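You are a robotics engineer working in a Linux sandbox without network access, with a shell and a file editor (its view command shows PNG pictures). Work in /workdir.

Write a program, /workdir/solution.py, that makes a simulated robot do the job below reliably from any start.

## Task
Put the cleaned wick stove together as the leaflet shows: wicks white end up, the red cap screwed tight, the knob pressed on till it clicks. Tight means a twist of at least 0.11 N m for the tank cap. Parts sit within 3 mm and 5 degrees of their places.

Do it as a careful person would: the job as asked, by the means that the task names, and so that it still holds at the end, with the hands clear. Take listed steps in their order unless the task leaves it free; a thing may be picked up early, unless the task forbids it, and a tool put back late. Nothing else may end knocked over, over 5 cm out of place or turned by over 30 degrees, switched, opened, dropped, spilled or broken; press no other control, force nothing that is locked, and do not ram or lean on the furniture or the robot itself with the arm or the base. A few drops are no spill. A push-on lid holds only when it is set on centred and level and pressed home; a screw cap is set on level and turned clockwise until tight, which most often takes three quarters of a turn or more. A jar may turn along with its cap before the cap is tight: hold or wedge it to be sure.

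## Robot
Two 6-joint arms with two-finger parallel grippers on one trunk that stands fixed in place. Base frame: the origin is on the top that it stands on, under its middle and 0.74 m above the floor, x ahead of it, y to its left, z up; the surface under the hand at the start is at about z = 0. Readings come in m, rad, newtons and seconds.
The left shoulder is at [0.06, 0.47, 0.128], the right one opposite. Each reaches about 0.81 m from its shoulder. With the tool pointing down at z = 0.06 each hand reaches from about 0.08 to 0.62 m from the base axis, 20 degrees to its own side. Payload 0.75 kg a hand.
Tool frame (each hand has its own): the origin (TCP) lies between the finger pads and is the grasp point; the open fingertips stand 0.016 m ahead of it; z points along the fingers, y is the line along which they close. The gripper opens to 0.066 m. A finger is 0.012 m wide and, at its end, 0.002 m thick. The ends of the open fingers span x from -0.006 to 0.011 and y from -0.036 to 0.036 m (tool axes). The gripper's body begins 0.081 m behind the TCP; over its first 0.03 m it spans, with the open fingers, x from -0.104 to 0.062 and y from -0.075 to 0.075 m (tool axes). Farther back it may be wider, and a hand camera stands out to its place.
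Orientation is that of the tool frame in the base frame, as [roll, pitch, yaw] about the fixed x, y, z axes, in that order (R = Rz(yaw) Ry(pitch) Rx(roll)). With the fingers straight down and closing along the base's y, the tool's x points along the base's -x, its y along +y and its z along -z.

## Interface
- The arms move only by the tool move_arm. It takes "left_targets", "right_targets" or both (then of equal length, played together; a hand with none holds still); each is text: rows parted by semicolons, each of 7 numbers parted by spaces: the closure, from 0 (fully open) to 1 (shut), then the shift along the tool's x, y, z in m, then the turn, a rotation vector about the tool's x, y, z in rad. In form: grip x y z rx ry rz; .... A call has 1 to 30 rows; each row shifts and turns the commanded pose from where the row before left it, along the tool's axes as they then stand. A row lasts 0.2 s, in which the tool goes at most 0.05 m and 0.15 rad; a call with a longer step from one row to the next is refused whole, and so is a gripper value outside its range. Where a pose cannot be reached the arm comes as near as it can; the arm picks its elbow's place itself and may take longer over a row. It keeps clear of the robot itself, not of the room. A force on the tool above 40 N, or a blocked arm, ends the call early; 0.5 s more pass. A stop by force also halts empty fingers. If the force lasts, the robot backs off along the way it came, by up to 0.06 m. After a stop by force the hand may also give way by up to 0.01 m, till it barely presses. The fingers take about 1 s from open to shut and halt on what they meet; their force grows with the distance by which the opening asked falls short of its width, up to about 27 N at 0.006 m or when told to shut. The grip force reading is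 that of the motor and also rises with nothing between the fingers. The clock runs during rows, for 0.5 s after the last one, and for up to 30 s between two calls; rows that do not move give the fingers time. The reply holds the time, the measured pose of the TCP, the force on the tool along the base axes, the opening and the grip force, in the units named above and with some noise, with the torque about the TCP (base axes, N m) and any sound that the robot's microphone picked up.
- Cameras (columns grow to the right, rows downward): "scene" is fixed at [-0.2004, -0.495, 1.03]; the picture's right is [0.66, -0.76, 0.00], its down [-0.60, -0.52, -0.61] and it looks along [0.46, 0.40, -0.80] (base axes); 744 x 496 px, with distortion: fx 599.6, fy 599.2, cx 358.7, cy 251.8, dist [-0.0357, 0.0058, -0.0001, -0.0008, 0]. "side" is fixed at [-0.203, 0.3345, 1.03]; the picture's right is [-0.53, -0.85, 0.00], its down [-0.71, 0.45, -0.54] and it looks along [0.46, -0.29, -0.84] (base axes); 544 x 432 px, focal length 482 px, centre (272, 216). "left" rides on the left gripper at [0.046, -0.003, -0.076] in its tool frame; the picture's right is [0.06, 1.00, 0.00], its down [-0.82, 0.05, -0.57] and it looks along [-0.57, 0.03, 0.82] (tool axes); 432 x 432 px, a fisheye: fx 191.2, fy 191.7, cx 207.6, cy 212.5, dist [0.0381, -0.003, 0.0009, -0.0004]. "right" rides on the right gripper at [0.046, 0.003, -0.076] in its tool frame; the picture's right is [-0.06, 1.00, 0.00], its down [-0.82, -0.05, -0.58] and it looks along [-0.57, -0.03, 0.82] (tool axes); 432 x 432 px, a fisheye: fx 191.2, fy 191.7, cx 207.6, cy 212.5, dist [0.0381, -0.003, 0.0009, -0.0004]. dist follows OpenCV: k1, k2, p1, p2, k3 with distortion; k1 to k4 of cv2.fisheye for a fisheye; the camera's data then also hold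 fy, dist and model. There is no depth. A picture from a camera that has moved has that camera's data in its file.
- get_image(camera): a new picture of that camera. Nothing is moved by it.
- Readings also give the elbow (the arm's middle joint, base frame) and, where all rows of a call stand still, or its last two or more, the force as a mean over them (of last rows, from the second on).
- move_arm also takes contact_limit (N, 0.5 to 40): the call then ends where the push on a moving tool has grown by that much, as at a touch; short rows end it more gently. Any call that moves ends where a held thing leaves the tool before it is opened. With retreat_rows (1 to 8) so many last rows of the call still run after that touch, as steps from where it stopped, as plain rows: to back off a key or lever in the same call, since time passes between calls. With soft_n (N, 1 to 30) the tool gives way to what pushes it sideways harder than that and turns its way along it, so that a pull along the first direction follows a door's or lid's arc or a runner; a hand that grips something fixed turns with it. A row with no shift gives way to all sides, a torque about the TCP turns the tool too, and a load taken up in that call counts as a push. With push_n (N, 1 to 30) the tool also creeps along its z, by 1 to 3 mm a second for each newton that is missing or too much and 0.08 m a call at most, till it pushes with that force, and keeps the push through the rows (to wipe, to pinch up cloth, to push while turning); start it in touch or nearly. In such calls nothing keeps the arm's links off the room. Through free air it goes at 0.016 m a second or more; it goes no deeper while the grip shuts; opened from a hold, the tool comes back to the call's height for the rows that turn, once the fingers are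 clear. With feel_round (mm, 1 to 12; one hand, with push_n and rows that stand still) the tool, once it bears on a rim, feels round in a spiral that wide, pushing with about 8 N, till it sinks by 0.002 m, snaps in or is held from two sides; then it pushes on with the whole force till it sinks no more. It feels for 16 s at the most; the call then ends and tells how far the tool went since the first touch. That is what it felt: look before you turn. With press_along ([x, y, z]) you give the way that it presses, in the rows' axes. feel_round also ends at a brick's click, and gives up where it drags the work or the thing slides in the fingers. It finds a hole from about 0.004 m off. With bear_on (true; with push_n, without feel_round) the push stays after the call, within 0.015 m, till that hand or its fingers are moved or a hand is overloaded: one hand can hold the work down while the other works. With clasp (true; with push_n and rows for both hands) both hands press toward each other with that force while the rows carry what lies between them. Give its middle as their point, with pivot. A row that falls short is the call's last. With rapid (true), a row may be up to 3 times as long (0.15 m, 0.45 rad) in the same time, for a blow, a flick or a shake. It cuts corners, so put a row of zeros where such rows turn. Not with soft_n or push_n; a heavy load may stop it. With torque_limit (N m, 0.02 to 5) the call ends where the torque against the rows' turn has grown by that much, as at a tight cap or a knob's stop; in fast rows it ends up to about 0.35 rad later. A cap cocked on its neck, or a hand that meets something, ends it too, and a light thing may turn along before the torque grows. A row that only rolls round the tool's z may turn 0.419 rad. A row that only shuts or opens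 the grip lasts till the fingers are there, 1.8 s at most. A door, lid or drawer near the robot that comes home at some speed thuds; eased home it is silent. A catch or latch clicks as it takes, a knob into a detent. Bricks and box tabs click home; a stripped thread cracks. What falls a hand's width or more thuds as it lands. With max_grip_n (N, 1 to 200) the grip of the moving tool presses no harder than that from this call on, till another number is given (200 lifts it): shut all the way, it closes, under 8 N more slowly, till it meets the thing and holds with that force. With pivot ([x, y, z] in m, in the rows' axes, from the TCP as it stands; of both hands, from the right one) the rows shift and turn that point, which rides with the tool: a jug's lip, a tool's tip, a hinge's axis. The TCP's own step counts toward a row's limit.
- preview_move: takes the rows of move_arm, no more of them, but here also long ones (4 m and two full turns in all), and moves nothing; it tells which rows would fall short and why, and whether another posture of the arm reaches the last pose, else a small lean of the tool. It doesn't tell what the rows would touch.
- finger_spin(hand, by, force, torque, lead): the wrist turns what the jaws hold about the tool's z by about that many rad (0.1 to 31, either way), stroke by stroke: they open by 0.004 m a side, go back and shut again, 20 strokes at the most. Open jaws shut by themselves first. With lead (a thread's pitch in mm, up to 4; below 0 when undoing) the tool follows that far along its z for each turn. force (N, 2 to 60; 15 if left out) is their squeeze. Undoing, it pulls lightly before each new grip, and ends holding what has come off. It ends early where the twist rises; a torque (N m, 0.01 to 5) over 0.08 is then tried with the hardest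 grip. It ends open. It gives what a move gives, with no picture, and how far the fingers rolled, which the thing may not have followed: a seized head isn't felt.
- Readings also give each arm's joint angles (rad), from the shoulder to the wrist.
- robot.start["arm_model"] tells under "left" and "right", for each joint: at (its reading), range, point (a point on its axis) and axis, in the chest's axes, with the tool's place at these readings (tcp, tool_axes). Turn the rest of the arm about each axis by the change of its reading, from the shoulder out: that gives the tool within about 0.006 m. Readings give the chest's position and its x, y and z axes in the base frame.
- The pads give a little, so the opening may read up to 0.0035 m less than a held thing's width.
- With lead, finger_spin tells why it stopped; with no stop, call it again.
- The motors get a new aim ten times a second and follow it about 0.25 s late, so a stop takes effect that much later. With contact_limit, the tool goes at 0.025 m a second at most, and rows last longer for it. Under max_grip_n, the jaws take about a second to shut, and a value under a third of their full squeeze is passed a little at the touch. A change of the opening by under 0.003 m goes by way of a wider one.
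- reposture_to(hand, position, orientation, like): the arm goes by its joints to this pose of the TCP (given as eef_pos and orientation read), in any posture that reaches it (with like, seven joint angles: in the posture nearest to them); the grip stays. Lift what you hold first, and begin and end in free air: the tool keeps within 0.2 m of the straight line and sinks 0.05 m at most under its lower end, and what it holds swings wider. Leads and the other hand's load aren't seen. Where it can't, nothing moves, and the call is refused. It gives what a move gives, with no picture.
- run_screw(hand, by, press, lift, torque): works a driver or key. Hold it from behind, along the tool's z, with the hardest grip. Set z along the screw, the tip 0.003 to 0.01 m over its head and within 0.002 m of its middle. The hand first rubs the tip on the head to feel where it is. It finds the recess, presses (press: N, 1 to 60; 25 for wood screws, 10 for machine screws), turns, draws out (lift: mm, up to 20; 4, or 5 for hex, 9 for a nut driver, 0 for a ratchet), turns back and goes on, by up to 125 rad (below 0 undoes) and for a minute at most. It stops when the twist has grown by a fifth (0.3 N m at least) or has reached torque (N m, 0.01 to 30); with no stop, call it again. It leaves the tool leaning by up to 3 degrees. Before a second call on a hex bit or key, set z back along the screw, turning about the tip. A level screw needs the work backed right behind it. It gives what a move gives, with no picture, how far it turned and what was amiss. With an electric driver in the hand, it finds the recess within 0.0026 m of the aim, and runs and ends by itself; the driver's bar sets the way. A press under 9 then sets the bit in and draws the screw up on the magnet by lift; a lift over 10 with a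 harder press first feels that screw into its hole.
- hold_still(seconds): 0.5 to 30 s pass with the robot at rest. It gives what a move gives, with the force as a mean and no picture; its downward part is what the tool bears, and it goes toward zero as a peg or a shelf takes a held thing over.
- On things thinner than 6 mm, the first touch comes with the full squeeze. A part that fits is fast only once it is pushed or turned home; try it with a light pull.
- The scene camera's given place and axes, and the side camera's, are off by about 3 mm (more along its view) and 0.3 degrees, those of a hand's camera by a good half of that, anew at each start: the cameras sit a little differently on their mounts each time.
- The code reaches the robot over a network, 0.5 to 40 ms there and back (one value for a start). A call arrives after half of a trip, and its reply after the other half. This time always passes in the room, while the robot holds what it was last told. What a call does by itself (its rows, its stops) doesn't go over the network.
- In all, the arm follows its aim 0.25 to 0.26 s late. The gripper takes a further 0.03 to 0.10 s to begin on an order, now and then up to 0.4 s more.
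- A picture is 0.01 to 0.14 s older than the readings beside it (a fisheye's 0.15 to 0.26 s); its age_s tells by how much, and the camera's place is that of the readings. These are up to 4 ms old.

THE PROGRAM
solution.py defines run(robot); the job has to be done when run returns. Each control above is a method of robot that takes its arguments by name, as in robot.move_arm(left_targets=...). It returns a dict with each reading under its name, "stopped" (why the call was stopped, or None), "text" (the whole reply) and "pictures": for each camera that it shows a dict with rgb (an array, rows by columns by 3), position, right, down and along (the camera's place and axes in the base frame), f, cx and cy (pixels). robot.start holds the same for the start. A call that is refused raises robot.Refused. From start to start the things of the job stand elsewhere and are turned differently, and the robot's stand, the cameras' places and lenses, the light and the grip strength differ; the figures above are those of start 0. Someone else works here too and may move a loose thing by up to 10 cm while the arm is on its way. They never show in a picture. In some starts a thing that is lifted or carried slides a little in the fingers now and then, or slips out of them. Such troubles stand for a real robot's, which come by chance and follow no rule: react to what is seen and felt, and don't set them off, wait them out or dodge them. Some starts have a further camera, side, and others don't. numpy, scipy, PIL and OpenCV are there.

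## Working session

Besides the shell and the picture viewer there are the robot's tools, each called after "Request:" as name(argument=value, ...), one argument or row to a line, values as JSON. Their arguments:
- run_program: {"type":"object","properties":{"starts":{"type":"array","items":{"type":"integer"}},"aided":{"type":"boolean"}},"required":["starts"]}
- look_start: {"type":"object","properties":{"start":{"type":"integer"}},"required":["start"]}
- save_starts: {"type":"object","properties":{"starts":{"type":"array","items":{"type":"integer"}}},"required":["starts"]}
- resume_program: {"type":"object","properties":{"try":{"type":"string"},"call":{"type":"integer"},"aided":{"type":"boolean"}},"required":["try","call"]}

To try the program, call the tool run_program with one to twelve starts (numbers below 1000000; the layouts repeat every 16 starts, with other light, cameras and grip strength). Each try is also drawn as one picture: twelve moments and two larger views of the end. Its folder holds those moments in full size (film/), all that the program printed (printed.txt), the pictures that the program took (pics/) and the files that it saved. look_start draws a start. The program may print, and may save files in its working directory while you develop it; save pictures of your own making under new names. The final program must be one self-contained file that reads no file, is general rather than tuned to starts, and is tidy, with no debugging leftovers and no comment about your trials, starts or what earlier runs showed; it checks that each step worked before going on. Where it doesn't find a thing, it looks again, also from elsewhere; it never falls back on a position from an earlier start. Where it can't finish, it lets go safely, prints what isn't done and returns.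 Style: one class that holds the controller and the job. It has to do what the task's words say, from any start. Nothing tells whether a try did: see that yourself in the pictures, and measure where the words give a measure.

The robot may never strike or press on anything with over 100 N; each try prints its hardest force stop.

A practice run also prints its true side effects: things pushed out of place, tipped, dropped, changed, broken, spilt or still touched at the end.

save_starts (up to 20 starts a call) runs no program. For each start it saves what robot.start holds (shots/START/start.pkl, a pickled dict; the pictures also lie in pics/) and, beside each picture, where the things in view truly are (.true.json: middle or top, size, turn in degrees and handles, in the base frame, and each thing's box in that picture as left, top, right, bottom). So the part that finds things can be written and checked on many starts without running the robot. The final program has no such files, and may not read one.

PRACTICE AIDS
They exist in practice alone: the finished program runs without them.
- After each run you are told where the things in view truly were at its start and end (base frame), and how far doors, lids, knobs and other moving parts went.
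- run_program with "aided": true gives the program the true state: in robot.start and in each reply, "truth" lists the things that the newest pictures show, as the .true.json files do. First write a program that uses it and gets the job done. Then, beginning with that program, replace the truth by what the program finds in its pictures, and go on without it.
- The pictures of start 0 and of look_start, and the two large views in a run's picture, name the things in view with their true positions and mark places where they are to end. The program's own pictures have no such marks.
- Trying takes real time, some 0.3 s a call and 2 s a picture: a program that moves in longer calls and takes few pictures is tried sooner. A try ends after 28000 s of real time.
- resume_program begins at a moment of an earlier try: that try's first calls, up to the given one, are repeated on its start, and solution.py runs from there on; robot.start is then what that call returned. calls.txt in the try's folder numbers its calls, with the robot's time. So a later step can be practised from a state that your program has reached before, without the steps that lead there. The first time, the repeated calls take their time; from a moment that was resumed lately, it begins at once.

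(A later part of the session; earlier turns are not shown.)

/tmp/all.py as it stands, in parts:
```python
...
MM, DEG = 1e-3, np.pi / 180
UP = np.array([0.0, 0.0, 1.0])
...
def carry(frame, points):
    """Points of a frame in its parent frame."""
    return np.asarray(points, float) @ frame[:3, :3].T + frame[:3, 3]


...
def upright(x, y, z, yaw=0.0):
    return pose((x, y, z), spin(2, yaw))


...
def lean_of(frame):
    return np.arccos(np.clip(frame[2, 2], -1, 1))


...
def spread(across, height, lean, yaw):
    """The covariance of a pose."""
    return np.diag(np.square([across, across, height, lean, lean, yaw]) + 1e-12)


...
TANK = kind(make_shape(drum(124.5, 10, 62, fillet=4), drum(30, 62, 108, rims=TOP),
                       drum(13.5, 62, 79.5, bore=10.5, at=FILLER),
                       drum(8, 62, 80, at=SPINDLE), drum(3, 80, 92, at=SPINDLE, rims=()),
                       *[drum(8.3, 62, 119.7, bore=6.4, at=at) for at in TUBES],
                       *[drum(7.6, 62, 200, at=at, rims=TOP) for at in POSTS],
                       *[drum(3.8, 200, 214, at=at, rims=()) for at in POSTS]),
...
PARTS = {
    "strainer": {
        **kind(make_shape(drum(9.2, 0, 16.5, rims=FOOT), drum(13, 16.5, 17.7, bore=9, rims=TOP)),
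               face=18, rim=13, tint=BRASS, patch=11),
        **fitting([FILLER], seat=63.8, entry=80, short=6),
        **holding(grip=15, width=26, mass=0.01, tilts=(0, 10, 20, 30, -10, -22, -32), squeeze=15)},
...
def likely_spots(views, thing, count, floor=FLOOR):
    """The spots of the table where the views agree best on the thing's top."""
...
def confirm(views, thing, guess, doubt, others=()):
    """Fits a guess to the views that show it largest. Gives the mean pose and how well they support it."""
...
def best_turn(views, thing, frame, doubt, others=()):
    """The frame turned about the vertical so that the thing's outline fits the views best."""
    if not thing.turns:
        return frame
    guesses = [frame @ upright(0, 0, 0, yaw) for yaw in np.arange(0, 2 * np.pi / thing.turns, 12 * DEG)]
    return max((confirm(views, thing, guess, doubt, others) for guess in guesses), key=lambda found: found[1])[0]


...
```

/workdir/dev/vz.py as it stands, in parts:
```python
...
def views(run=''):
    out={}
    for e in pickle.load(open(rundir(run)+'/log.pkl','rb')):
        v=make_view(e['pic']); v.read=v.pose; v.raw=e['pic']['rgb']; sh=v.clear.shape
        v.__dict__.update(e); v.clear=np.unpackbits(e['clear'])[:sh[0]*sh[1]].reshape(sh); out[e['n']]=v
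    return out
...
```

```bash
cd /workdir/dev && cat > tlean.py <<'E'
from vz import *
import time
for run in sys.argv[1:]:
    V=views(run); vs=list(V.values())[-3:]; name=vs[0].tag
    T=vs[-1].truth; T=T['things'] if isinstance(T,dict) else T
    part=SimpleNamespace(**PARTS[name]); t0=time.time()
    others=[((TANK if n=='tank' else PARTS[n])['shape'],f) for n,f in vs[0].things]; C=[]
    doubt = spread(5 * MM, 10 * MM, 10*DEG, 4 * DEG*bool(part.turns))
    P=sorted([(votes,*spot,fl) for fl in np.arange(.02,.22,.02) for spot,votes in likely_spots(vs,part,3,fl)])[::-1][:6]
    for votes,*at in P:
        g=best_turn(vs,part,upright(*at),doubt,others); f,s=confirm(vs,part,g,doubt,others)
        C.append((round(s,2),round(votes,2),*np.round(carry(f,UP*part.height/2)/MM),round(lean_of(f)/DEG)))
    print(run[-4:],name,[(t['centre'],t['tilt']) for t in T if name in t['name']],f'{time.time()-t0:.0f}s',' | '.join(' '.join(f'{x:g}' for x in c) for c in sorted(C)[::-1][:3]))
E
python3 tlean.py 025_start3011 025_start3016 025_start3008 025_start3009 025_start3010 025_start3014 025_start3021
```

```text
3011 spreader [([0.31, -0.076, 0.196], 0)] 6s 0.64 0.62 311 -76 196 1 | 0.61 0.51 314 -75 201 2 | 0.32 0.31 339 -76 174 7
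3016 ring [([0.309, -0.253, 0.104], 19)] 10s 0.7 0.54 313 -252 105 20 | 0.69 0.52 313 -252 105 20 | 0.47 0.58 296 -253 54 11
3008 inner [([0.332, -0.34, 0.042], 90)] 4s 0.5 0.4 535 -205 68 5 | 0.47 0.45 549 -213 52 8 | 0.33 0.45 421 -288 74 4
3009 outer [([0.425, -0.267, 0.088], 99)] 4s 0.85 0.46 343 -78 82 0 | 0.85 0.44 343 -78 81 0 | 0.8 0.4 342 -74 81 5
3010 spreader [([0.418, -0.199, 0.028], 131)] 5s 0.69 0.28 338 -82 191 3 | 0.44 0.43 418 -196 32 18 | 0.4 0.31 420 -199 36 20
3014 middle [([0.409, -0.333, 0.078], 51)] 6s 0.62 0.44 354 -105 107 2 | 0.61 0.6 416 -325 108 1 | 0.61 0.44 355 -123 123 2
3021 inner [([-1.167, 0.419, -0.705], 180)] 4s 0.73 0.44 330 -89 193 9 | 0.57 0.39 325 -86 192 10 | 0.32 0.47 351 -199 140 6
```

```bash
cd /workdir && ls && cmp solution.py keep/final_023.py && echo same && wc -l solution.py && diff -r src keep/src_023; ls runs | tail -20
```

```text
dev
keep
pics
runs
shots
solution.py
src
start0
v
same
1579 solution.py
diff -r src/e_find.py keep/src_023/e_find.py
92c92
<     peaks &= (TABLE @ BOUNDS[1:, :2].T + BOUNDS[1:, 3] > 0).all(-1)
---
>     peaks &= (TABLE @ BOUNDS[1:, :2].T + BOUNDS[1:, 3] > 0.4 * thing.size).all(-1)
diff -r src/o_survey.py keep/src_023/o_survey.py
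78c78
<     def find_parts(self, views, name, may_lean=False):
---
>     def find_parts(self, views, name, leaning=False):
81,82c81
<         level = spread(3 * MM, 1 * MM, 0, 4 * DEG * bool(part.turns))
<         stances = [(FLOOR, level, 0)] + [(FLOOR + TRAY[2] / 2, level + LEANING, 0.07)] * int(may_lean)
---
>         doubt = spread(3 * MM, 1 * MM, 0, 4 * DEG * bool(part.turns)) + leaning * LEANING
85,86c84,85
<         for spot, votes in likely_spots(views, part, wanted + 4) if wanted else ():
<             if sum(merit > votes + 0.75 for merit, _, _ in found) >= wanted:
---
>         for spot, votes in likely_spots(views, part, wanted + 4, FLOOR + leaning * TRAY[2] / 2) if wanted else ():
>             if sum(merit > votes + 0.75 for merit, _ in found) >= wanted:
88,91c87,88
<             if any(length(spot - at) < 0.8 * (radius + part.size / 2) for at, radius in taken):
<                 continue
<             for height, doubt, handicap in stances:
<                 guess = best_turn(views, part, upright(*spot, height), doubt, self.scenery())
---
>             if all(length(spot - at) > 0.8 * (radius + part.size / 2) for at, radius in taken):
>                 guess = best_turn(views, part, upright(*spot, FLOOR + leaning * TRAY[2] / 2), doubt, self.scenery())
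93,95c90,92
<                 if support > SEEN + handicap and (handicap or support + votes > 0.8):
<                     found.append((support + votes - handicap, frame, doubt))
<         for _, frame, doubt in sorted(found, key=lambda one: -one[0])[:wanted]:
---
>                 if support > SEEN and (support + votes > 0.8 or leaning and support > 0.52):
>                     found.append((support + votes, frame))
>         for _, frame in sorted(found, key=lambda one: -one[0])[:wanted]:
117c114,116
<             self.find_parts(views, name, may_lean=PARTS[name]["size"] > 0.05)
---
>             self.find_parts(views, name)
>             if self.missing(name) == wanted and PARTS[name]["size"] > 0.05:
>                 self.find_parts(views, name, leaning=True)
024_start2016
024_start2017
024_start2018
024_start2019
024_start2023
024_start2027
024_start2028
024_start2030
025_start3008
025_start3009
025_start3010
025_start3011
025_start3012
025_start3013
025_start3014
025_start3015
025_start3016
025_start3018
025_start3021
025_start3023
```

```bash
cd /workdir; cat dev/build.py; cat dev/hooks.py; cat dev/full.py dev/rest.py dev/drop.py
```

```text
import sys,glob,base64,zlib
s=''.join(open(f).read() for f in sorted(glob.glob('/workdir/src/*.py')))
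if len(sys.argv)>1:
    s+='\nCK=None\n'+open('/workdir/dev/hooks.py').read()
    for f in sys.argv[1:]:
        s+='\n'+(open(f).read() if f.endswith('.py') else 'CK=%r\n'%base64.b64encode(zlib.compress(open(f,'rb').read())))
open('/workdir/solution.py','w').write(s); compile(s,'solution.py','exec')
import pickle, traceback, io, builtins, time
LOG=[]; TXT=io.StringIO()
np.set_printoptions(suppress=True,linewidth=220,formatter={'float':lambda v:f'{v:.1f}'})
def say(*a): builtins.print(*a,file=TXT)
NAMES={'fuel strainer':'strainer','burner ring':'ring','stove wick':'wick','inner sleeve':'inner','middle sleeve':'middle','outer sleeve':'outer','flame spreader':'spreader','pot stand':'stand','tank cap':'cap'}
NP=[0]; _ep=edge_probes
def edge_probes(*a):
    r=_ep(*a); NP[0]=len(r.pixels) if r else 0; return r
class Spy:
    def __init__(s,r): s.r=r; s.start=r.start; s.Refused=r.Refused; s.n=0; s.time=0; s.truth=r.start.get('truth'); s.pic=None; s.last=r.start; s.cap=None; s.tw=[]
    def __getattr__(s,k):
        f=getattr(s.r,k)
        def g(**kw):
            s.n+=1
            try: r=f(**kw)
            except s.Refused as e: say(s.n,'REFUSED',k,str(e)[:200]); raise
            s.time=r.get('time',s.time); s.truth=r.get('truth',s.truth)
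            if k=='get_image': s.pic=r['pictures'][kw['camera']]
            else:
                s.last=r
                if s.cap and k=='move_arm' and kw.get(s.cap+'_targets','0')[0]=='1': s.tw.append('%.2f'%r[s.cap+'_wrist_torque'][2]+'!'*bool(r['stopped'])+'/'*('torque_limit' in kw))
                extra=[l for l in r['text'].split('\n') if l.strip() and not l.startswith(('time','head pan','left_','right_','chest','hardest','stops so','stopped')) and 'allow a turn' not in l]
                if extra or r['stopped']: say(s.n,'  >>',k,r['stopped'],' | '.join(extra)[:400])
            return r
        return g
class Dev(StoveAssembler):
    tag=''
    def __init__(s,r):
        super().__init__(Spy(r))
        def init(m,t): Exception.__init__(m,t); say(s.robot.n,'MISHAP',t)
        Mishap.__init__=init
    def note(s,v,**k):
        v.log=dict(n=s.robot.n,pic=s.robot.pic,pose=v.pose,clear=np.packbits(v.clear),tag=s.tag,name=v.camera.name,truth=s.robot.truth,things=[(t.name,s.where(t)) for t in s.things],fits=[],**k); LOG.append(v.log)
    def look(s,arm):
        say(s.robot.n+2,'look',arm.name,s.tag,f't={s.robot.time}')
        v=super().look(arm); s.note(v,q=arm.joints,w=arm.width,tool=s.where(arm)); return v
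    def measure(s,vs,t,start=None):
        v=vs[0]; g,_,D=s.sighting(v,t); f=super().measure(vs,t,start)
        if f is not None:
            d=twist_between(g,f.pose); f.chi=d@np.linalg.solve(D,d); f.d=d
            if hasattr(v,'log'): v.log['fits'].append((t.name,inverse(v.pose)@g,inverse(v.pose)@f.pose,f.support))
            if (t.name!='fingers' or f.chi>15) and (start is None or t.name=='tank'): say(f'     fit {t.name} s={f.support:.2f} n={NP[0]} sh=1 chi={f.chi:.0f}',d[:3]/MM,d[3:]/DEG)
        return f
    def believe(s,v,t,f):
        super().believe(v,t,f)
        if hasattr(v,'log'):
            v.log.update(pose=v.pose,things=[(t.name,s.where(t)) for t in s.things])
            if v.camera.parent: v.log['tool']=s.where(v.camera.parent)
    def settle(s,arm,goal,tolerance=.5*MM,point=PINCH):
        n=s.robot.n; m0=carry(goal,point)-carry(s.where(arm),point); r=super().settle(arm,goal,tolerance,point)
        say(s.robot.n,f'   settle {s.robot.n-n} .',m0/MM,(carry(goal,point)-carry(s.where(arm),point))/MM); return r
    def plan(s,part,seat):
        s.checkpoint(); s.tag=part.name; p=super().plan(part,seat); s.p=p; say(s.robot.n,'=====',part.name,p.arm.name,f'tilt {p.tilt/DEG:.0f} cost {p.cost:.2f}',s.where(part)[:3,3]/MM); return p
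    def inspect(s,part,slip,arm,*o):
        r=super().inspect(part,slip,arm,*o)
        if arm.held is part:
            d=inverse(pose(PINCH))@inverse(s.where(arm))@s.where(part)@s.p.hold@pose(PINCH); say(s.robot.n,f'   inhand {part.name} w={arm.width/MM:.1f} s={r:.2f}',d[:3,3]/MM,turn_of(d)/DEG)
        return r
    def misfit(s,part,seat):
        d=super().misfit(part,seat)
        if part.parent is not None and getattr(s,'said',0)!=s.robot.n: s.said=s.robot.n; say(s.robot.n,'   at',part.name,d[:3]/MM,d[3:]/DEG,f'F',np.array(s.robot.last[s.p.arm.name+'_wrist_force']))
        return d
    def seated(s,arm,part,seat):
        n=s.robot.n; r=super().seated(arm,part,seat); d=s.misfit(part,seat)
        if s.robot.n>n+4: say(n+4,'NOTE doubt')
        say(s.robot.n,'SEATED' if r else 'UNSEATED',part.name,d[:3]/MM,d[3:]/DEG); return r
    def rise(s,arm,h):
        if arm.held: say(s.robot.n,'NOTE again')
        return super().rise(arm,h)
    def find_parts(s,views,name,may_lean=False):
        n=len(s.things); super().find_parts(views,name,may_lean)
        say(s.robot.n,'found',name,*[np.r_[s.where(t)[:3,3]/MM,lean_of(s.where(t))/DEG] for t in s.things[n:]],'NOTE missing'*bool(s.missing(name)),
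            *[f"TRUE {np.array(t['centre'])/MM} {t.get('tilt')}" for t in s.truths() if s.tag and name!='wick' and NAMES.get(t['name'])==name])
    def route(s,arm,goal):
        t=time.process_time(); r=super().route(arm,goal); say(s.robot.n,'travel',arm.name,goal[:3,3]/MM,f'{len(r[0])} poses {time.process_time()-t:.1f}s worst {r[1]:.2f}'); return r
    def survey(s):
        super().survey(); T=s.where(s.tank); say(s.robot.n,'TANK',T[:3,3]/MM,f'{yaw_of(T)/DEG:.1f}',len(s.fixtures))
    def screw_down(s,cap,arm,*a):
        s.robot.cap=arm.name
        try: return super().screw_down(cap,arm,*a)
        finally: say(s.robot.n,'TWIST',*s.robot.tw); s.robot.cap=None
    def watch_tank(s,arm,part):
        r=super().watch_tank(arm,part)
        if not r: say(s.robot.n,'NOTE tank lost')
        return r
    def stand_by(s,*a,**k):
        r=super().stand_by(*a,**k)
        if not r: say(s.robot.n,'parked instead')
        return r
    def checkpoint(s):
        pickle.dump((s.robot.n,{k:v for k,v in s.__dict__.items() if k!='robot'}),open(f'ck_{s.robot.n}.pkl','wb')); say(s.robot.n,'checkpoint')
    def truths(s):
        t=s.robot.truth
        return t['things'] if isinstance(t,dict) else t or []
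def run(robot):
    s=Dev(robot)
    if CK:
        import base64,zlib
        s.robot.n,d=pickle.loads(zlib.decompress(base64.b64decode(CK))); s.__dict__.update(d)
    try: script(s)
    except Exception: print(traceback.format_exc()[-900:])
    finally:
        for a in s.arms: say(a.name,'offsets',s.state[a.errors][:6]/DEG,'flex',s.state[a.errors][6:]*1e3,'cam',s.state[a.camera.cells]*1e3,'trail',a.trail.ravel()*1e3)
        say('cpu',time.process_time())
        pickle.dump(LOG,open('log.pkl','wb')); open('say.txt','w').write(TXT.getvalue())
def script(s): s.run()
def script(s):
    for a in s.arms: a.knows_tank=True
    try:
        for name,part in PARTS.items():
            T=s.where(s.tank); seats=sorted(part["seats"], key=lambda one: -length((T @ one)[:3, 3] - s.left.shoulder))
            done=sum(t.name==name and t.parent is s.tank for t in s.things)
            for seat in seats[done:]:
                m=s.mount(name,seat)
                if name=='cap': s.tighten(m)
                s.todo=getattr(s,'todo',COUNT)-1
                if s.todo==0: return
    finally: s.clear_hands()
COUNT=2
def script(s):
    rng=np.random.default_rng(int(np.asarray(s.robot.start['pictures']['left']['rgb']).sum())); todo={n for n in('ring','inner','spreader','middle','outer','stand') if rng.random()<(.3 if n=='ring' else .55)}
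    send=Dev.send
    def inj(self,arm,commands,**k):
        if arm.held and arm.held.name in todo and len(commands)>12:
            todo.discard(arm.held.name); i=int(len(commands)*rng.uniform(.2,.9)); send(self,arm,commands[:i]); say(self.robot.n,'NOTE inject',arm.held.name,i,len(commands),self.where(arm.held)[:3,3]/MM)
            arm.closure=closure_for(arm.held.width+12*MM); commands=commands[i:i+1]
        return send(self,arm,commands,**k)
    Dev.send=inj
    s.run()
```

```bash
cd /workdir && wc -l src/* && cat src/d_shapes.py src/e_find.py
```

```text
  104 src/a_geom.py
   96 src/b_arm.py
  202 src/c_vision.py
  207 src/d_shapes.py
  119 src/e_find.py
  276 src/m_class.py
  139 src/n_plan.py
  120 src/o_survey.py
  317 src/p_job.py
 1580 total


# ---------------------------------------------------------------- shapes, in millimetres

FOOT, TOP = ("foot",), ("top",)


def drum(radius, foot, top, bore=0, at=(0, 0), fillet=0, rims=FOOT + TOP):
    """An upright cylinder or tube, and those of its rims that show as edges."""
    rings = [(*at, z, radius, sign * fillet) for rim, z, sign in (("foot", foot, -1), ("top", top, 1)) if rim in rims]
    inset = 0.38 * fillet
    return dict(walls=[(*at, foot, top, radius, bore)], bodies=[(*at, foot + inset, top - inset, radius - inset, bore)],
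                rings=rings + ([(*at, top, bore, 0)] if bore else []))


def circle(radius, z, at=(0, 0)):
    return dict(rings=[(*at, z, radius, 0)])


def filling(radius, foot, top, places):
    """Round bodies that take up room but show no edges."""
    return dict(bodies=[(*at, foot, top, radius, 0) for at in places])


def make_shape(*pieces, sunk=-np.inf):
    """Joins pieces to a shape; while it stands, a rack may hide it up to the height `sunk`."""
    fields = dict(walls=(-1, 6), bodies=(-1, 6), rings=(-1, 5), lines=(-1, 2, 3))
    return SimpleNamespace(**{name: MM * np.reshape([row for piece in pieces for row in piece.get(name, ())], size)
                              for name, size in fields.items()}, sunk=sunk * MM)


def around(radius, count, first=0.0):
    """Places spread evenly round a circle."""
    return [polar(radius, first + 2 * np.pi * k / count) for k in range(count)]


def fin(angle, inner, outer, half, top):
    """A radial rib of the pot stand."""
    corners = np.array([(inner, -half, top), (outer, -half, top), (outer, half, top), (inner, half, top)])
    corners = corners @ spin(2, angle).T
    return dict(lines=list(zip(corners, np.roll(corners, 1, 0))),
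                **filling(half, 16, top, [polar(r, angle) for r in np.linspace(inner + half, outer - half, 4)]))


def finger_edges(width):
    """The edges of the fingers and their rail that the hand's camera sees, in the tool's frame."""
    corners = np.array([(17.3, 20.8, -27), (9.2, 0.3, 15.8), (-0.7, 0, 14.7), (-24.4, 6.55, -50),
                        (27.2, 23, -46.8), (27.2, 14, -46.8)]) + (0, width / MM / 2, 0)
    lines = [corners[[a, b]] * (1, side, 1) for a, b in ((0, 1), (1, 2), (2, 3), (4, 5)) for side in (-1, 1)]
    return make_shape(dict(lines=lines + [[(-49.7, -25, -66.4), (-49.7, 25, -66.4)]]))


def block(near, far, step):
    """Points that fill the room between two rectangles, each given as (z, x from, x to, y from, y to)."""
    points = []
    for z, x0, x1, y0, y1 in np.linspace(near, far, int(abs(near[0] - far[0]) / step) + 2):
        points += [(x, y, z) for x in np.linspace(x0, x1, int((x1 - x0) / step) + 2)
                   for y in np.linspace(y0, y1, int((y1 - y0) / step) + 2)]
    return np.array(points) * MM


# Points that fill the fingers and the rest of the hand, in the tool's frame.
FINGER_BLOCKS = (block((16, -1, 9.5, -0.2, 1.5), (-58, -28, 24, 6, 30), 13),
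                 block((-46, 10, 30, 5, 25), (-81, -24, 30, 4, 26), 20))
HAND_BODY = np.vstack([block((-81, -22, 20, -75, 75), (-106, -22, 20, -75, 75), 15),
                       block((-70, 46, 62, -9, 9), (-100, 20, 62, -9, 9), 19),
                       block((-100, -104, -40, -22, 22), (-135, -104, -40, -22, 22), 18),
                       block((-120, -32, 32, -32, 32), (-220, -32, 32, -32, 32), 33)])
# The hand as the other one avoids it: x, y, z, half the height and radius of upright cylinders.
HAND_LUMPS = np.array([(0, 0, -20, 40, 55), (0, 0, -100, 60, 90), (-75, 0, -118, 35, 40), (0, 0, -200, 50, 50)]) * MM


def finger_blocks(width):
    return [(points + (0, width / 2, 0)) * (1, side, 1) for points in FINGER_BLOCKS for side in (-1, 1)]


# Places on the tank.
TUBES, POSTS = around(48, 8, 22.5 * DEG), around(113, 3)
AXIS, FILLER, SPINDLE = (0, 0), polar(104, 201 * DEG), polar(104, 159 * DEG)

# Limits of hue (degrees), saturation and brightness.
BLUE, RED, BRASS = (170, 240, 0.2, 1, 0, 1), (-25, 11, 0.3, 1, 0.15, 1), (28, 80, 0.25, 1, 0, 1)
DARK, WHITE = (-90, 270, 0, 0.4, 0, 0.5), (-90, 270, 0, 0.33, 0.25, 1)
# Loose parts stand on the table or on a tray's floor, about this far to either side of FLOOR.
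FLOOR = 2 * MM
# Half the length, half the width and the height of a tray and of the wicks' rack.
TRAY, RACK = np.array([175, 155, 16]) * MM, np.array([146, 15, 24]) * MM
TANK_HEIGHT, LOOSE_HEIGHT = 0.21, 0.105


def kind(shape, face, rim, tint=None, patch=0, turns=0):
    """How a thing looks: the height and radius of its plainest rim, its tint at the radius `patch`,
    and the number of turns that leave it the same (0: round)."""
    return dict(shape=shape, face=face * MM, rim=rim * MM, tint=tint, patch=patch * MM, turns=turns,
                size=2 * shape.bodies[:, 4].max(), height=max(*shape.rings[:, 2], *shape.bodies[:, 3]))


def fitting(places, seat, entry, clear=0, short=0):
    """Where a part goes on the tank: the heights of its foot when it is seated, when it begins to enter and
    when it clears what stands there, and how far short of its seat it is let go."""
    return dict(seats=[pose(MM * np.array([*at, seat])) for at in places], entry=(entry - seat) * MM,
                clear=(max(clear, entry) - seat) * MM, short=short * MM)


def holding(grip, width, mass, tilts, offset=0, squeeze=27):
    """How a part is held: at what height and distance from its axis, and with what tilts of the hand."""
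    return dict(grip=grip * MM, width=width * MM, mass=mass, tilts=DEG * np.array(tilts), offset=offset * MM,
                squeeze=squeeze)


TANK = kind(make_shape(drum(124.5, 10, 62, fillet=4), drum(30, 62, 108, rims=TOP),
                       drum(13.5, 62, 79.5, bore=10.5, at=FILLER),
                       drum(8, 62, 80, at=SPINDLE), drum(3, 80, 92, at=SPINDLE, rims=()),
                       *[drum(8.3, 62, 119.7, bore=6.4, at=at) for at in TUBES],
                       *[drum(7.6, 62, 200, at=at, rims=TOP) for at in POSTS],
                       *[drum(3.8, 200, 214, at=at, rims=()) for at in POSTS]),
            face=58, rim=124, tint=BLUE, patch=90, turns=1)

# The parts, in the order of the leaflet.
PARTS = {
    "strainer": {
        **kind(make_shape(drum(9.2, 0, 16.5, rims=FOOT), drum(13, 16.5, 17.7, bore=9, rims=TOP)),
               face=18, rim=13, tint=BRASS, patch=11),
        **fitting([FILLER], seat=63.8, entry=80, short=6),
        **holding(grip=15, width=26, mass=0.01, tilts=(0, 10, 20, 30, -10, -22, -32), squeeze=15)},
    "knob": {
        **kind(make_shape(drum(14, 0, 20, rims=FOOT), circle(13.4, 20.8)), face=19, rim=14, tint=DARK, patch=7),
        **fitting([SPINDLE], seat=79, entry=92),
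        **holding(grip=11, width=28, mass=0.01, tilts=(0, 10, 20, 30, -10, -22, -32))},
    "cap": {
        **kind(make_shape(drum(18, 0, 17, rims=FOOT), circle(17.1, 17.8)), face=17, rim=17.5, tint=RED, patch=10),
        **fitting([FILLER], seat=78, entry=83),
        **holding(grip=9, width=36, mass=0.01, tilts=(0, 10, 20, 30, -10, -22, -32))},
    "ring": {
        **kind(make_shape(drum(82, 0, 8.5, bore=79.1), filling(82, 0, 3.5, [AXIS]), drum(33.5, 3.7, 9, rims=FOOT),
                          drum(13.5, 9, 40, fillet=1, rims=TOP), *[circle(9.2, 3.7, at) for at in TUBES]),
               face=8, rim=81, turns=8),
        **fitting([AXIS], seat=108.3, entry=119.7),
        **holding(grip=24, width=28, mass=0.15, tilts=(0, 10, 20, -10))},
    "wick": {
        **kind(make_shape(drum(5.4, 0, 44.2, fillet=1.6, rims=FOOT), drum(5.5, 44.2, 67.5, rims=FOOT),
                          circle(5.8, 67.5), sunk=26),
               face=68, rim=5.5, tint=WHITE, patch=2.5),
        **fitting(TUBES, seat=80, entry=119.7, short=4),
        **holding(grip=58, width=11, mass=0.005, tilts=(0, 10, 20, 25, 30, 35, 40, 45), squeeze=15)},
    "inner": {
        **kind(make_shape(drum(37.1, 0, 70, bore=34.2, rims=TOP)), face=70, rim=36),
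        **fitting([AXIS], seat=112.3, entry=117, clear=148),
        **holding(grip=56, width=3.3, mass=0.07, tilts=(0, 10), offset=35.8)},
    "spreader": {
        **kind(make_shape(drum(33, 0, 8.5, rims=()), drum(39.5, 8.5, 10.3, rims=TOP), drum(8.1, 10.3, 26.5)),
               face=10, rim=40, tint=BRASS, patch=25),
        **fitting([AXIS], seat=174.3, entry=182),
        **holding(grip=19, width=17, mass=0.05, tilts=(0, 10, 20, -10, -18))},
    "middle": {
        **kind(make_shape(drum(60.8, 0, 85, bore=57.9, rims=TOP), circle(60.8, 82.3)), face=85, rim=60),
        **fitting([AXIS], seat=112.3, entry=119.7, clear=200),
        **holding(grip=67, width=3.3, mass=0.12, tilts=(0, 10), offset=59.8)},
    "outer": {
        **kind(make_shape(drum(77.2, 0, 99.6, bore=74.2), circle(74.2, 0)), face=100, rim=76),
        **fitting([AXIS], seat=112.3, entry=117, clear=200),
        **holding(grip=82, width=3, mass=0.18, tilts=(0, 10), offset=76)},
    "stand": {
        **kind(make_shape(drum(106, 0, 4.8, bore=84.3), circle(84.3, 0),
                          *[drum(11, 0, 4.8, bore=5, at=at) for at in POSTS],
                          *[fin((30 + 60 * k) * DEG, 51, 102.4, 2.6, 32) for k in range(6)]),
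               face=4, rim=106, tint=DARK, patch=95, turns=3),
        **fitting([AXIS], seat=200, entry=216),
        **holding(grip=24, width=52, mass=0.2, tilts=(20, 25, 30, 35, 40, 45), offset=76.7)},
}

# The robot's own mast and shoulders, and the planes (normal, offset) of table, side wall and leaflet.
SHOULDER_PLATE = 0.113
FIXTURES = np.array([(0, 0, 0, 0.11, 0.047, 0), (0, 0, 0, 0.9, 0.025, 0),
                     *[(x, y, 0, top, radius, 0) for x, y, _ in SHOULDERS.values()
                       for top, radius in ((0.092, SHOULDER_PLATE), (0.17, 0.08))]])
BOUNDS = np.array([(0, 0, 1, -0.002), (0, 1, 0, 0.625), (-0.87, 0, 0.49, 0.485)])


def standing(shape, frame):
    """A shape's bodies in the base frame."""
    x, y, foot, top, radius, bore = shape.bodies.T
    ends = carry(frame, [np.c_[x, y, foot], np.c_[x, y, top]])
    sway = radius * np.sin(lean_of(frame))
    return np.c_[ends.mean(0)[:, :2], ends[..., 2].min(0) - sway, ends[..., 2].max(0) + sway,
                 radius + length((ends[1] - ends[0])[:, :2]) / 2, bore]


def skin(shape):
    """Points spread over a shape's bodies."""
    return np.array([(x + dx, y + dy, z) for x, y, foot, top, radius, _ in shape.bodies
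                     for z in np.linspace(foot, top, int((top - foot) / 0.025) + 1)
                     for dx, dy in around(radius, int(radius / 0.003) + 2)])


def crowding(points, margins, bodies):
    """0 where all points keep their margin from all bodies and bounds; 1 more for each one touched."""
    low, high = points.min(0) - margins.max(), points.max(0) + margins.max()
    x, y, foot, top, radius, _ = bodies.T
    near = ((np.c_[x + radius, y + radius, top] > low) & (np.c_[x - radius, y - radius, foot] < high)).all(1)
    x, y, foot, top, radius, bore = bodies[near].T
    out = np.hypot(points[:, :1] - x, points[:, 1:2] - y)
    across = np.maximum(out - radius, np.where(bore > 0, bore - out, -1))
    along = np.maximum(points[:, 2:] - top, foot - points[:, 2:])
    gaps = np.where((across > 0) & (along > 0), np.hypot(across, along), np.maximum(across, along))
    gaps = np.c_[gaps, points @ BOUNDS[:, :3].T + BOUNDS[:, 3]]
    return np.square(np.clip(1 - (gaps / margins[:, None]).min(0), 0, 2)).sum()


# ---------------------------------------------------------------- finding things

# A grid over the table, on which the views are compared.
CELL = 1.5 * MM
TABLE = np.stack(np.meshgrid(np.arange(-0.09, 0.6, CELL), np.arange(-0.63, 0.6, CELL)), -1)


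def tinted(colours, tint):
    """Which colours lie within a tint's limits of hue, saturation and brightness."""
    hsv = cv2.cvtColor(np.float32(colours).reshape(-1, colours.shape[-2], 3) / 255, cv2.COLOR_RGB2HSV)
    hsv[..., 0] = (hsv[..., 0] + 90) % 360 - 90
    return ((hsv >= tint[::2]) & (hsv <= tint[1::2])).all(-1).reshape(colours.shape[:-1])


def has_tint(view, thing, frame):
    if not thing.tint:
        return True
    pixels = project(view, carry(frame, [(*at, thing.face) for at in around(thing.patch, 16)]))
    return tinted(sample(view.rgb, pixels), thing.tint).sum() > 0.4 * in_sight(view, pixels).sum()


def laid_flat(view, height):
    """A view on the table's grid at a height: its colours, its edges (complex, with their direction doubled),
    which cells it shows, and how finely."""
    coarse = cv2.resize(TABLE, None, fx=0.25, fy=0.25)
    pixels = project(view, np.dstack([coarse, np.full(coarse.shape[:2], height)]))
    pixels = cv2.resize(pixels, None, fx=4, fy=4)[:len(TABLE), :TABLE.shape[1]]
    colours, seen = sample(view.rgb, pixels), np.float32(in_sight(view, pixels))
    dy, dx = np.gradient(colours, axis=(0, 1))
    squares = np.square(dx + 1j * dy)
    (ux, vx), (uy, vy) = np.moveaxis(np.gradient(pixels, axis=(0, 1)), -1, 1)
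    return SimpleNamespace(colours=colours, seen=seen, detail=np.minimum(abs(ux * vy - uy * vx), 1),
                           edges=seen * squares.sum(-1) / (abs(squares).sum(-1) + 10 + view.grain ** 2))


def agreement(edges, pattern):
    return cv2.filter2D(edges.real, -1, pattern.real) + cv2.filter2D(edges.imag, -1, pattern.imag)


def rim_votes(view, thing, floor):
    """For each cell of the table, how well a view shows the thing's round top there, and if it could."""
    flat, half = laid_flat(view, thing.face + floor), int(thing.size / 2 / CELL) + 3
    y, x = CELL * np.mgrid[-half:half + 1, -half:half + 1]
    rim, patch = (np.exp(-np.square((np.hypot(x, y) - at) / CELL)) for at in (thing.rim, thing.patch))
    rim, patch = rim / rim.sum(), patch / patch.sum()
    votes = agreement(flat.edges, rim * np.exp(2j * np.arctan2(y, x)))
    if thing.tint:
        votes *= 0.2 + 0.8 * cv2.filter2D(np.float32(tinted(flat.colours, thing.tint)), -1, patch)
    return flat.detail * [cv2.dilate(np.maximum(votes, 0), np.ones((5, 5))), cv2.filter2D(flat.seen, -1, rim)]


def tray_rims(views, tank):
    """Round bodies along the rims of the two trays that stand beside the tank."""
    flats = [laid_flat(view, TRAY[2]) for view in views]
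    edges = sum(flat.edges * flat.detail for flat in flats) / (sum(flat.seen * flat.detail for flat in flats) + 0.6)
    edges = np.complex64(ndimage.gaussian_filter(edges, 1)[::2, ::2])
    along, sides = np.linspace(-1, 1, 61), np.array([[1], [1j], [-1], [-1j]])
    square, normals = (sides * (1 + 1j * along)).ravel(), np.repeat(sides, len(along))
    rim = square.real * TRAY[0] + 1j * square.imag * TRAY[1]
    turns, votes = np.exp(1j * np.arange(0, np.pi, 1.5 * DEG)), []
    for turn in turns:
        pattern, cells = np.zeros((161, 161), complex), np.round(rim * turn / (2 * CELL)) + 80 + 80j
        pattern[cells.imag.astype(int), cells.real.astype(int)] = np.square(normals * turn) / len(rim)
        votes.append(agreement(edges, pattern))
    spots, rims = TABLE[::2, ::2] @ (1, 1j), []
    votes = np.array(votes) * (abs(spots - complex(*tank[:2, 3])) > 1.5 * TRAY[1])
    for _ in range(2):
        turn, *cell = np.unravel_index(votes.argmax(), votes.shape)
        if votes.max() > 0.15:
            rims += [(at.real, at.imag, 0, TRAY[2], 3.5 * MM, 0) for at in spots[tuple(cell)] + rim * turns[turn]]
        votes *= abs(spots - spots[tuple(cell)]) > 2 * TRAY[1]
    return np.reshape(rims, (-1, 6))


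def rack_under(wicks):
    """Round bodies that fill the rack in which wicks with these poses stand."""
    if len(wicks) < 2:
        return np.zeros((0, 6))
    spots = np.array(wicks)[:, :2, 3]
    axes = np.linalg.svd(spots - spots.mean(0))[2]
    grid = (RACK[:2] - 4 * MM) * np.mgrid[-1:1:41j, -1:1:4j].reshape(2, -1).T
    return np.array([(*at, 0, RACK[2], 5 * MM, 0) for at in spots.mean(0) + grid @ axes])


def likely_spots(views, thing, count, floor=FLOOR):
    """The spots of the table where the views agree best on the thing's top."""
    votes, chances = sum(rim_votes(view, thing, floor) for view in views)
    score = cv2.GaussianBlur(votes / (chances + 0.6), (0, 0), 1)
    peaks = (score == ndimage.maximum_filter(score, 15)) & (score > 0.02)
    peaks &= (TABLE @ BOUNDS[1:, :2].T + BOUNDS[1:, 3] > 0).all(-1)
    order = np.argsort(-score[peaks])[:count]
    return list(zip(TABLE[peaks][order], score[peaks][order]))


def confirm(views, thing, guess, doubt, others=()):
    """Fits a guess to the views that show it largest. Gives the mean pose and how well they support it."""
    def size_in(view):
        probes = edge_probes(view, thing.shape, guess, others, 1)
        return 0 if probes is None else len(probes.pixels)

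    fits = []
    for view in sorted(views, key=size_in)[:-5:-1]:
        fit = fit_shape([view], thing.shape, guess, doubt, others)
        if fit:
            fits.append((fit.support * (1 if has_tint(view, thing, fit.pose) else 0.6), twist_between(guess, fit.pose)))
    if not fits:
        return guess, 0
    supports, twists = map(np.array, zip(*sorted(fits, key=lambda fit: -fit[0])[:3]))
    return nudged(guess, np.average(twists, 0, supports ** 4 + 1e-9)), supports.mean()


def best_turn(views, thing, frame, doubt, others=()):
    """The frame turned about the vertical so that the thing's outline fits the views best."""
    if not thing.turns:
        return frame
    guesses = [frame @ upright(0, 0, 0, yaw) for yaw in np.arange(0, 2 * np.pi / thing.turns, 12 * DEG)]
    return max((confirm(views, thing, guess, doubt, others) for guess in guesses), key=lambda found: found[1])[0]
```

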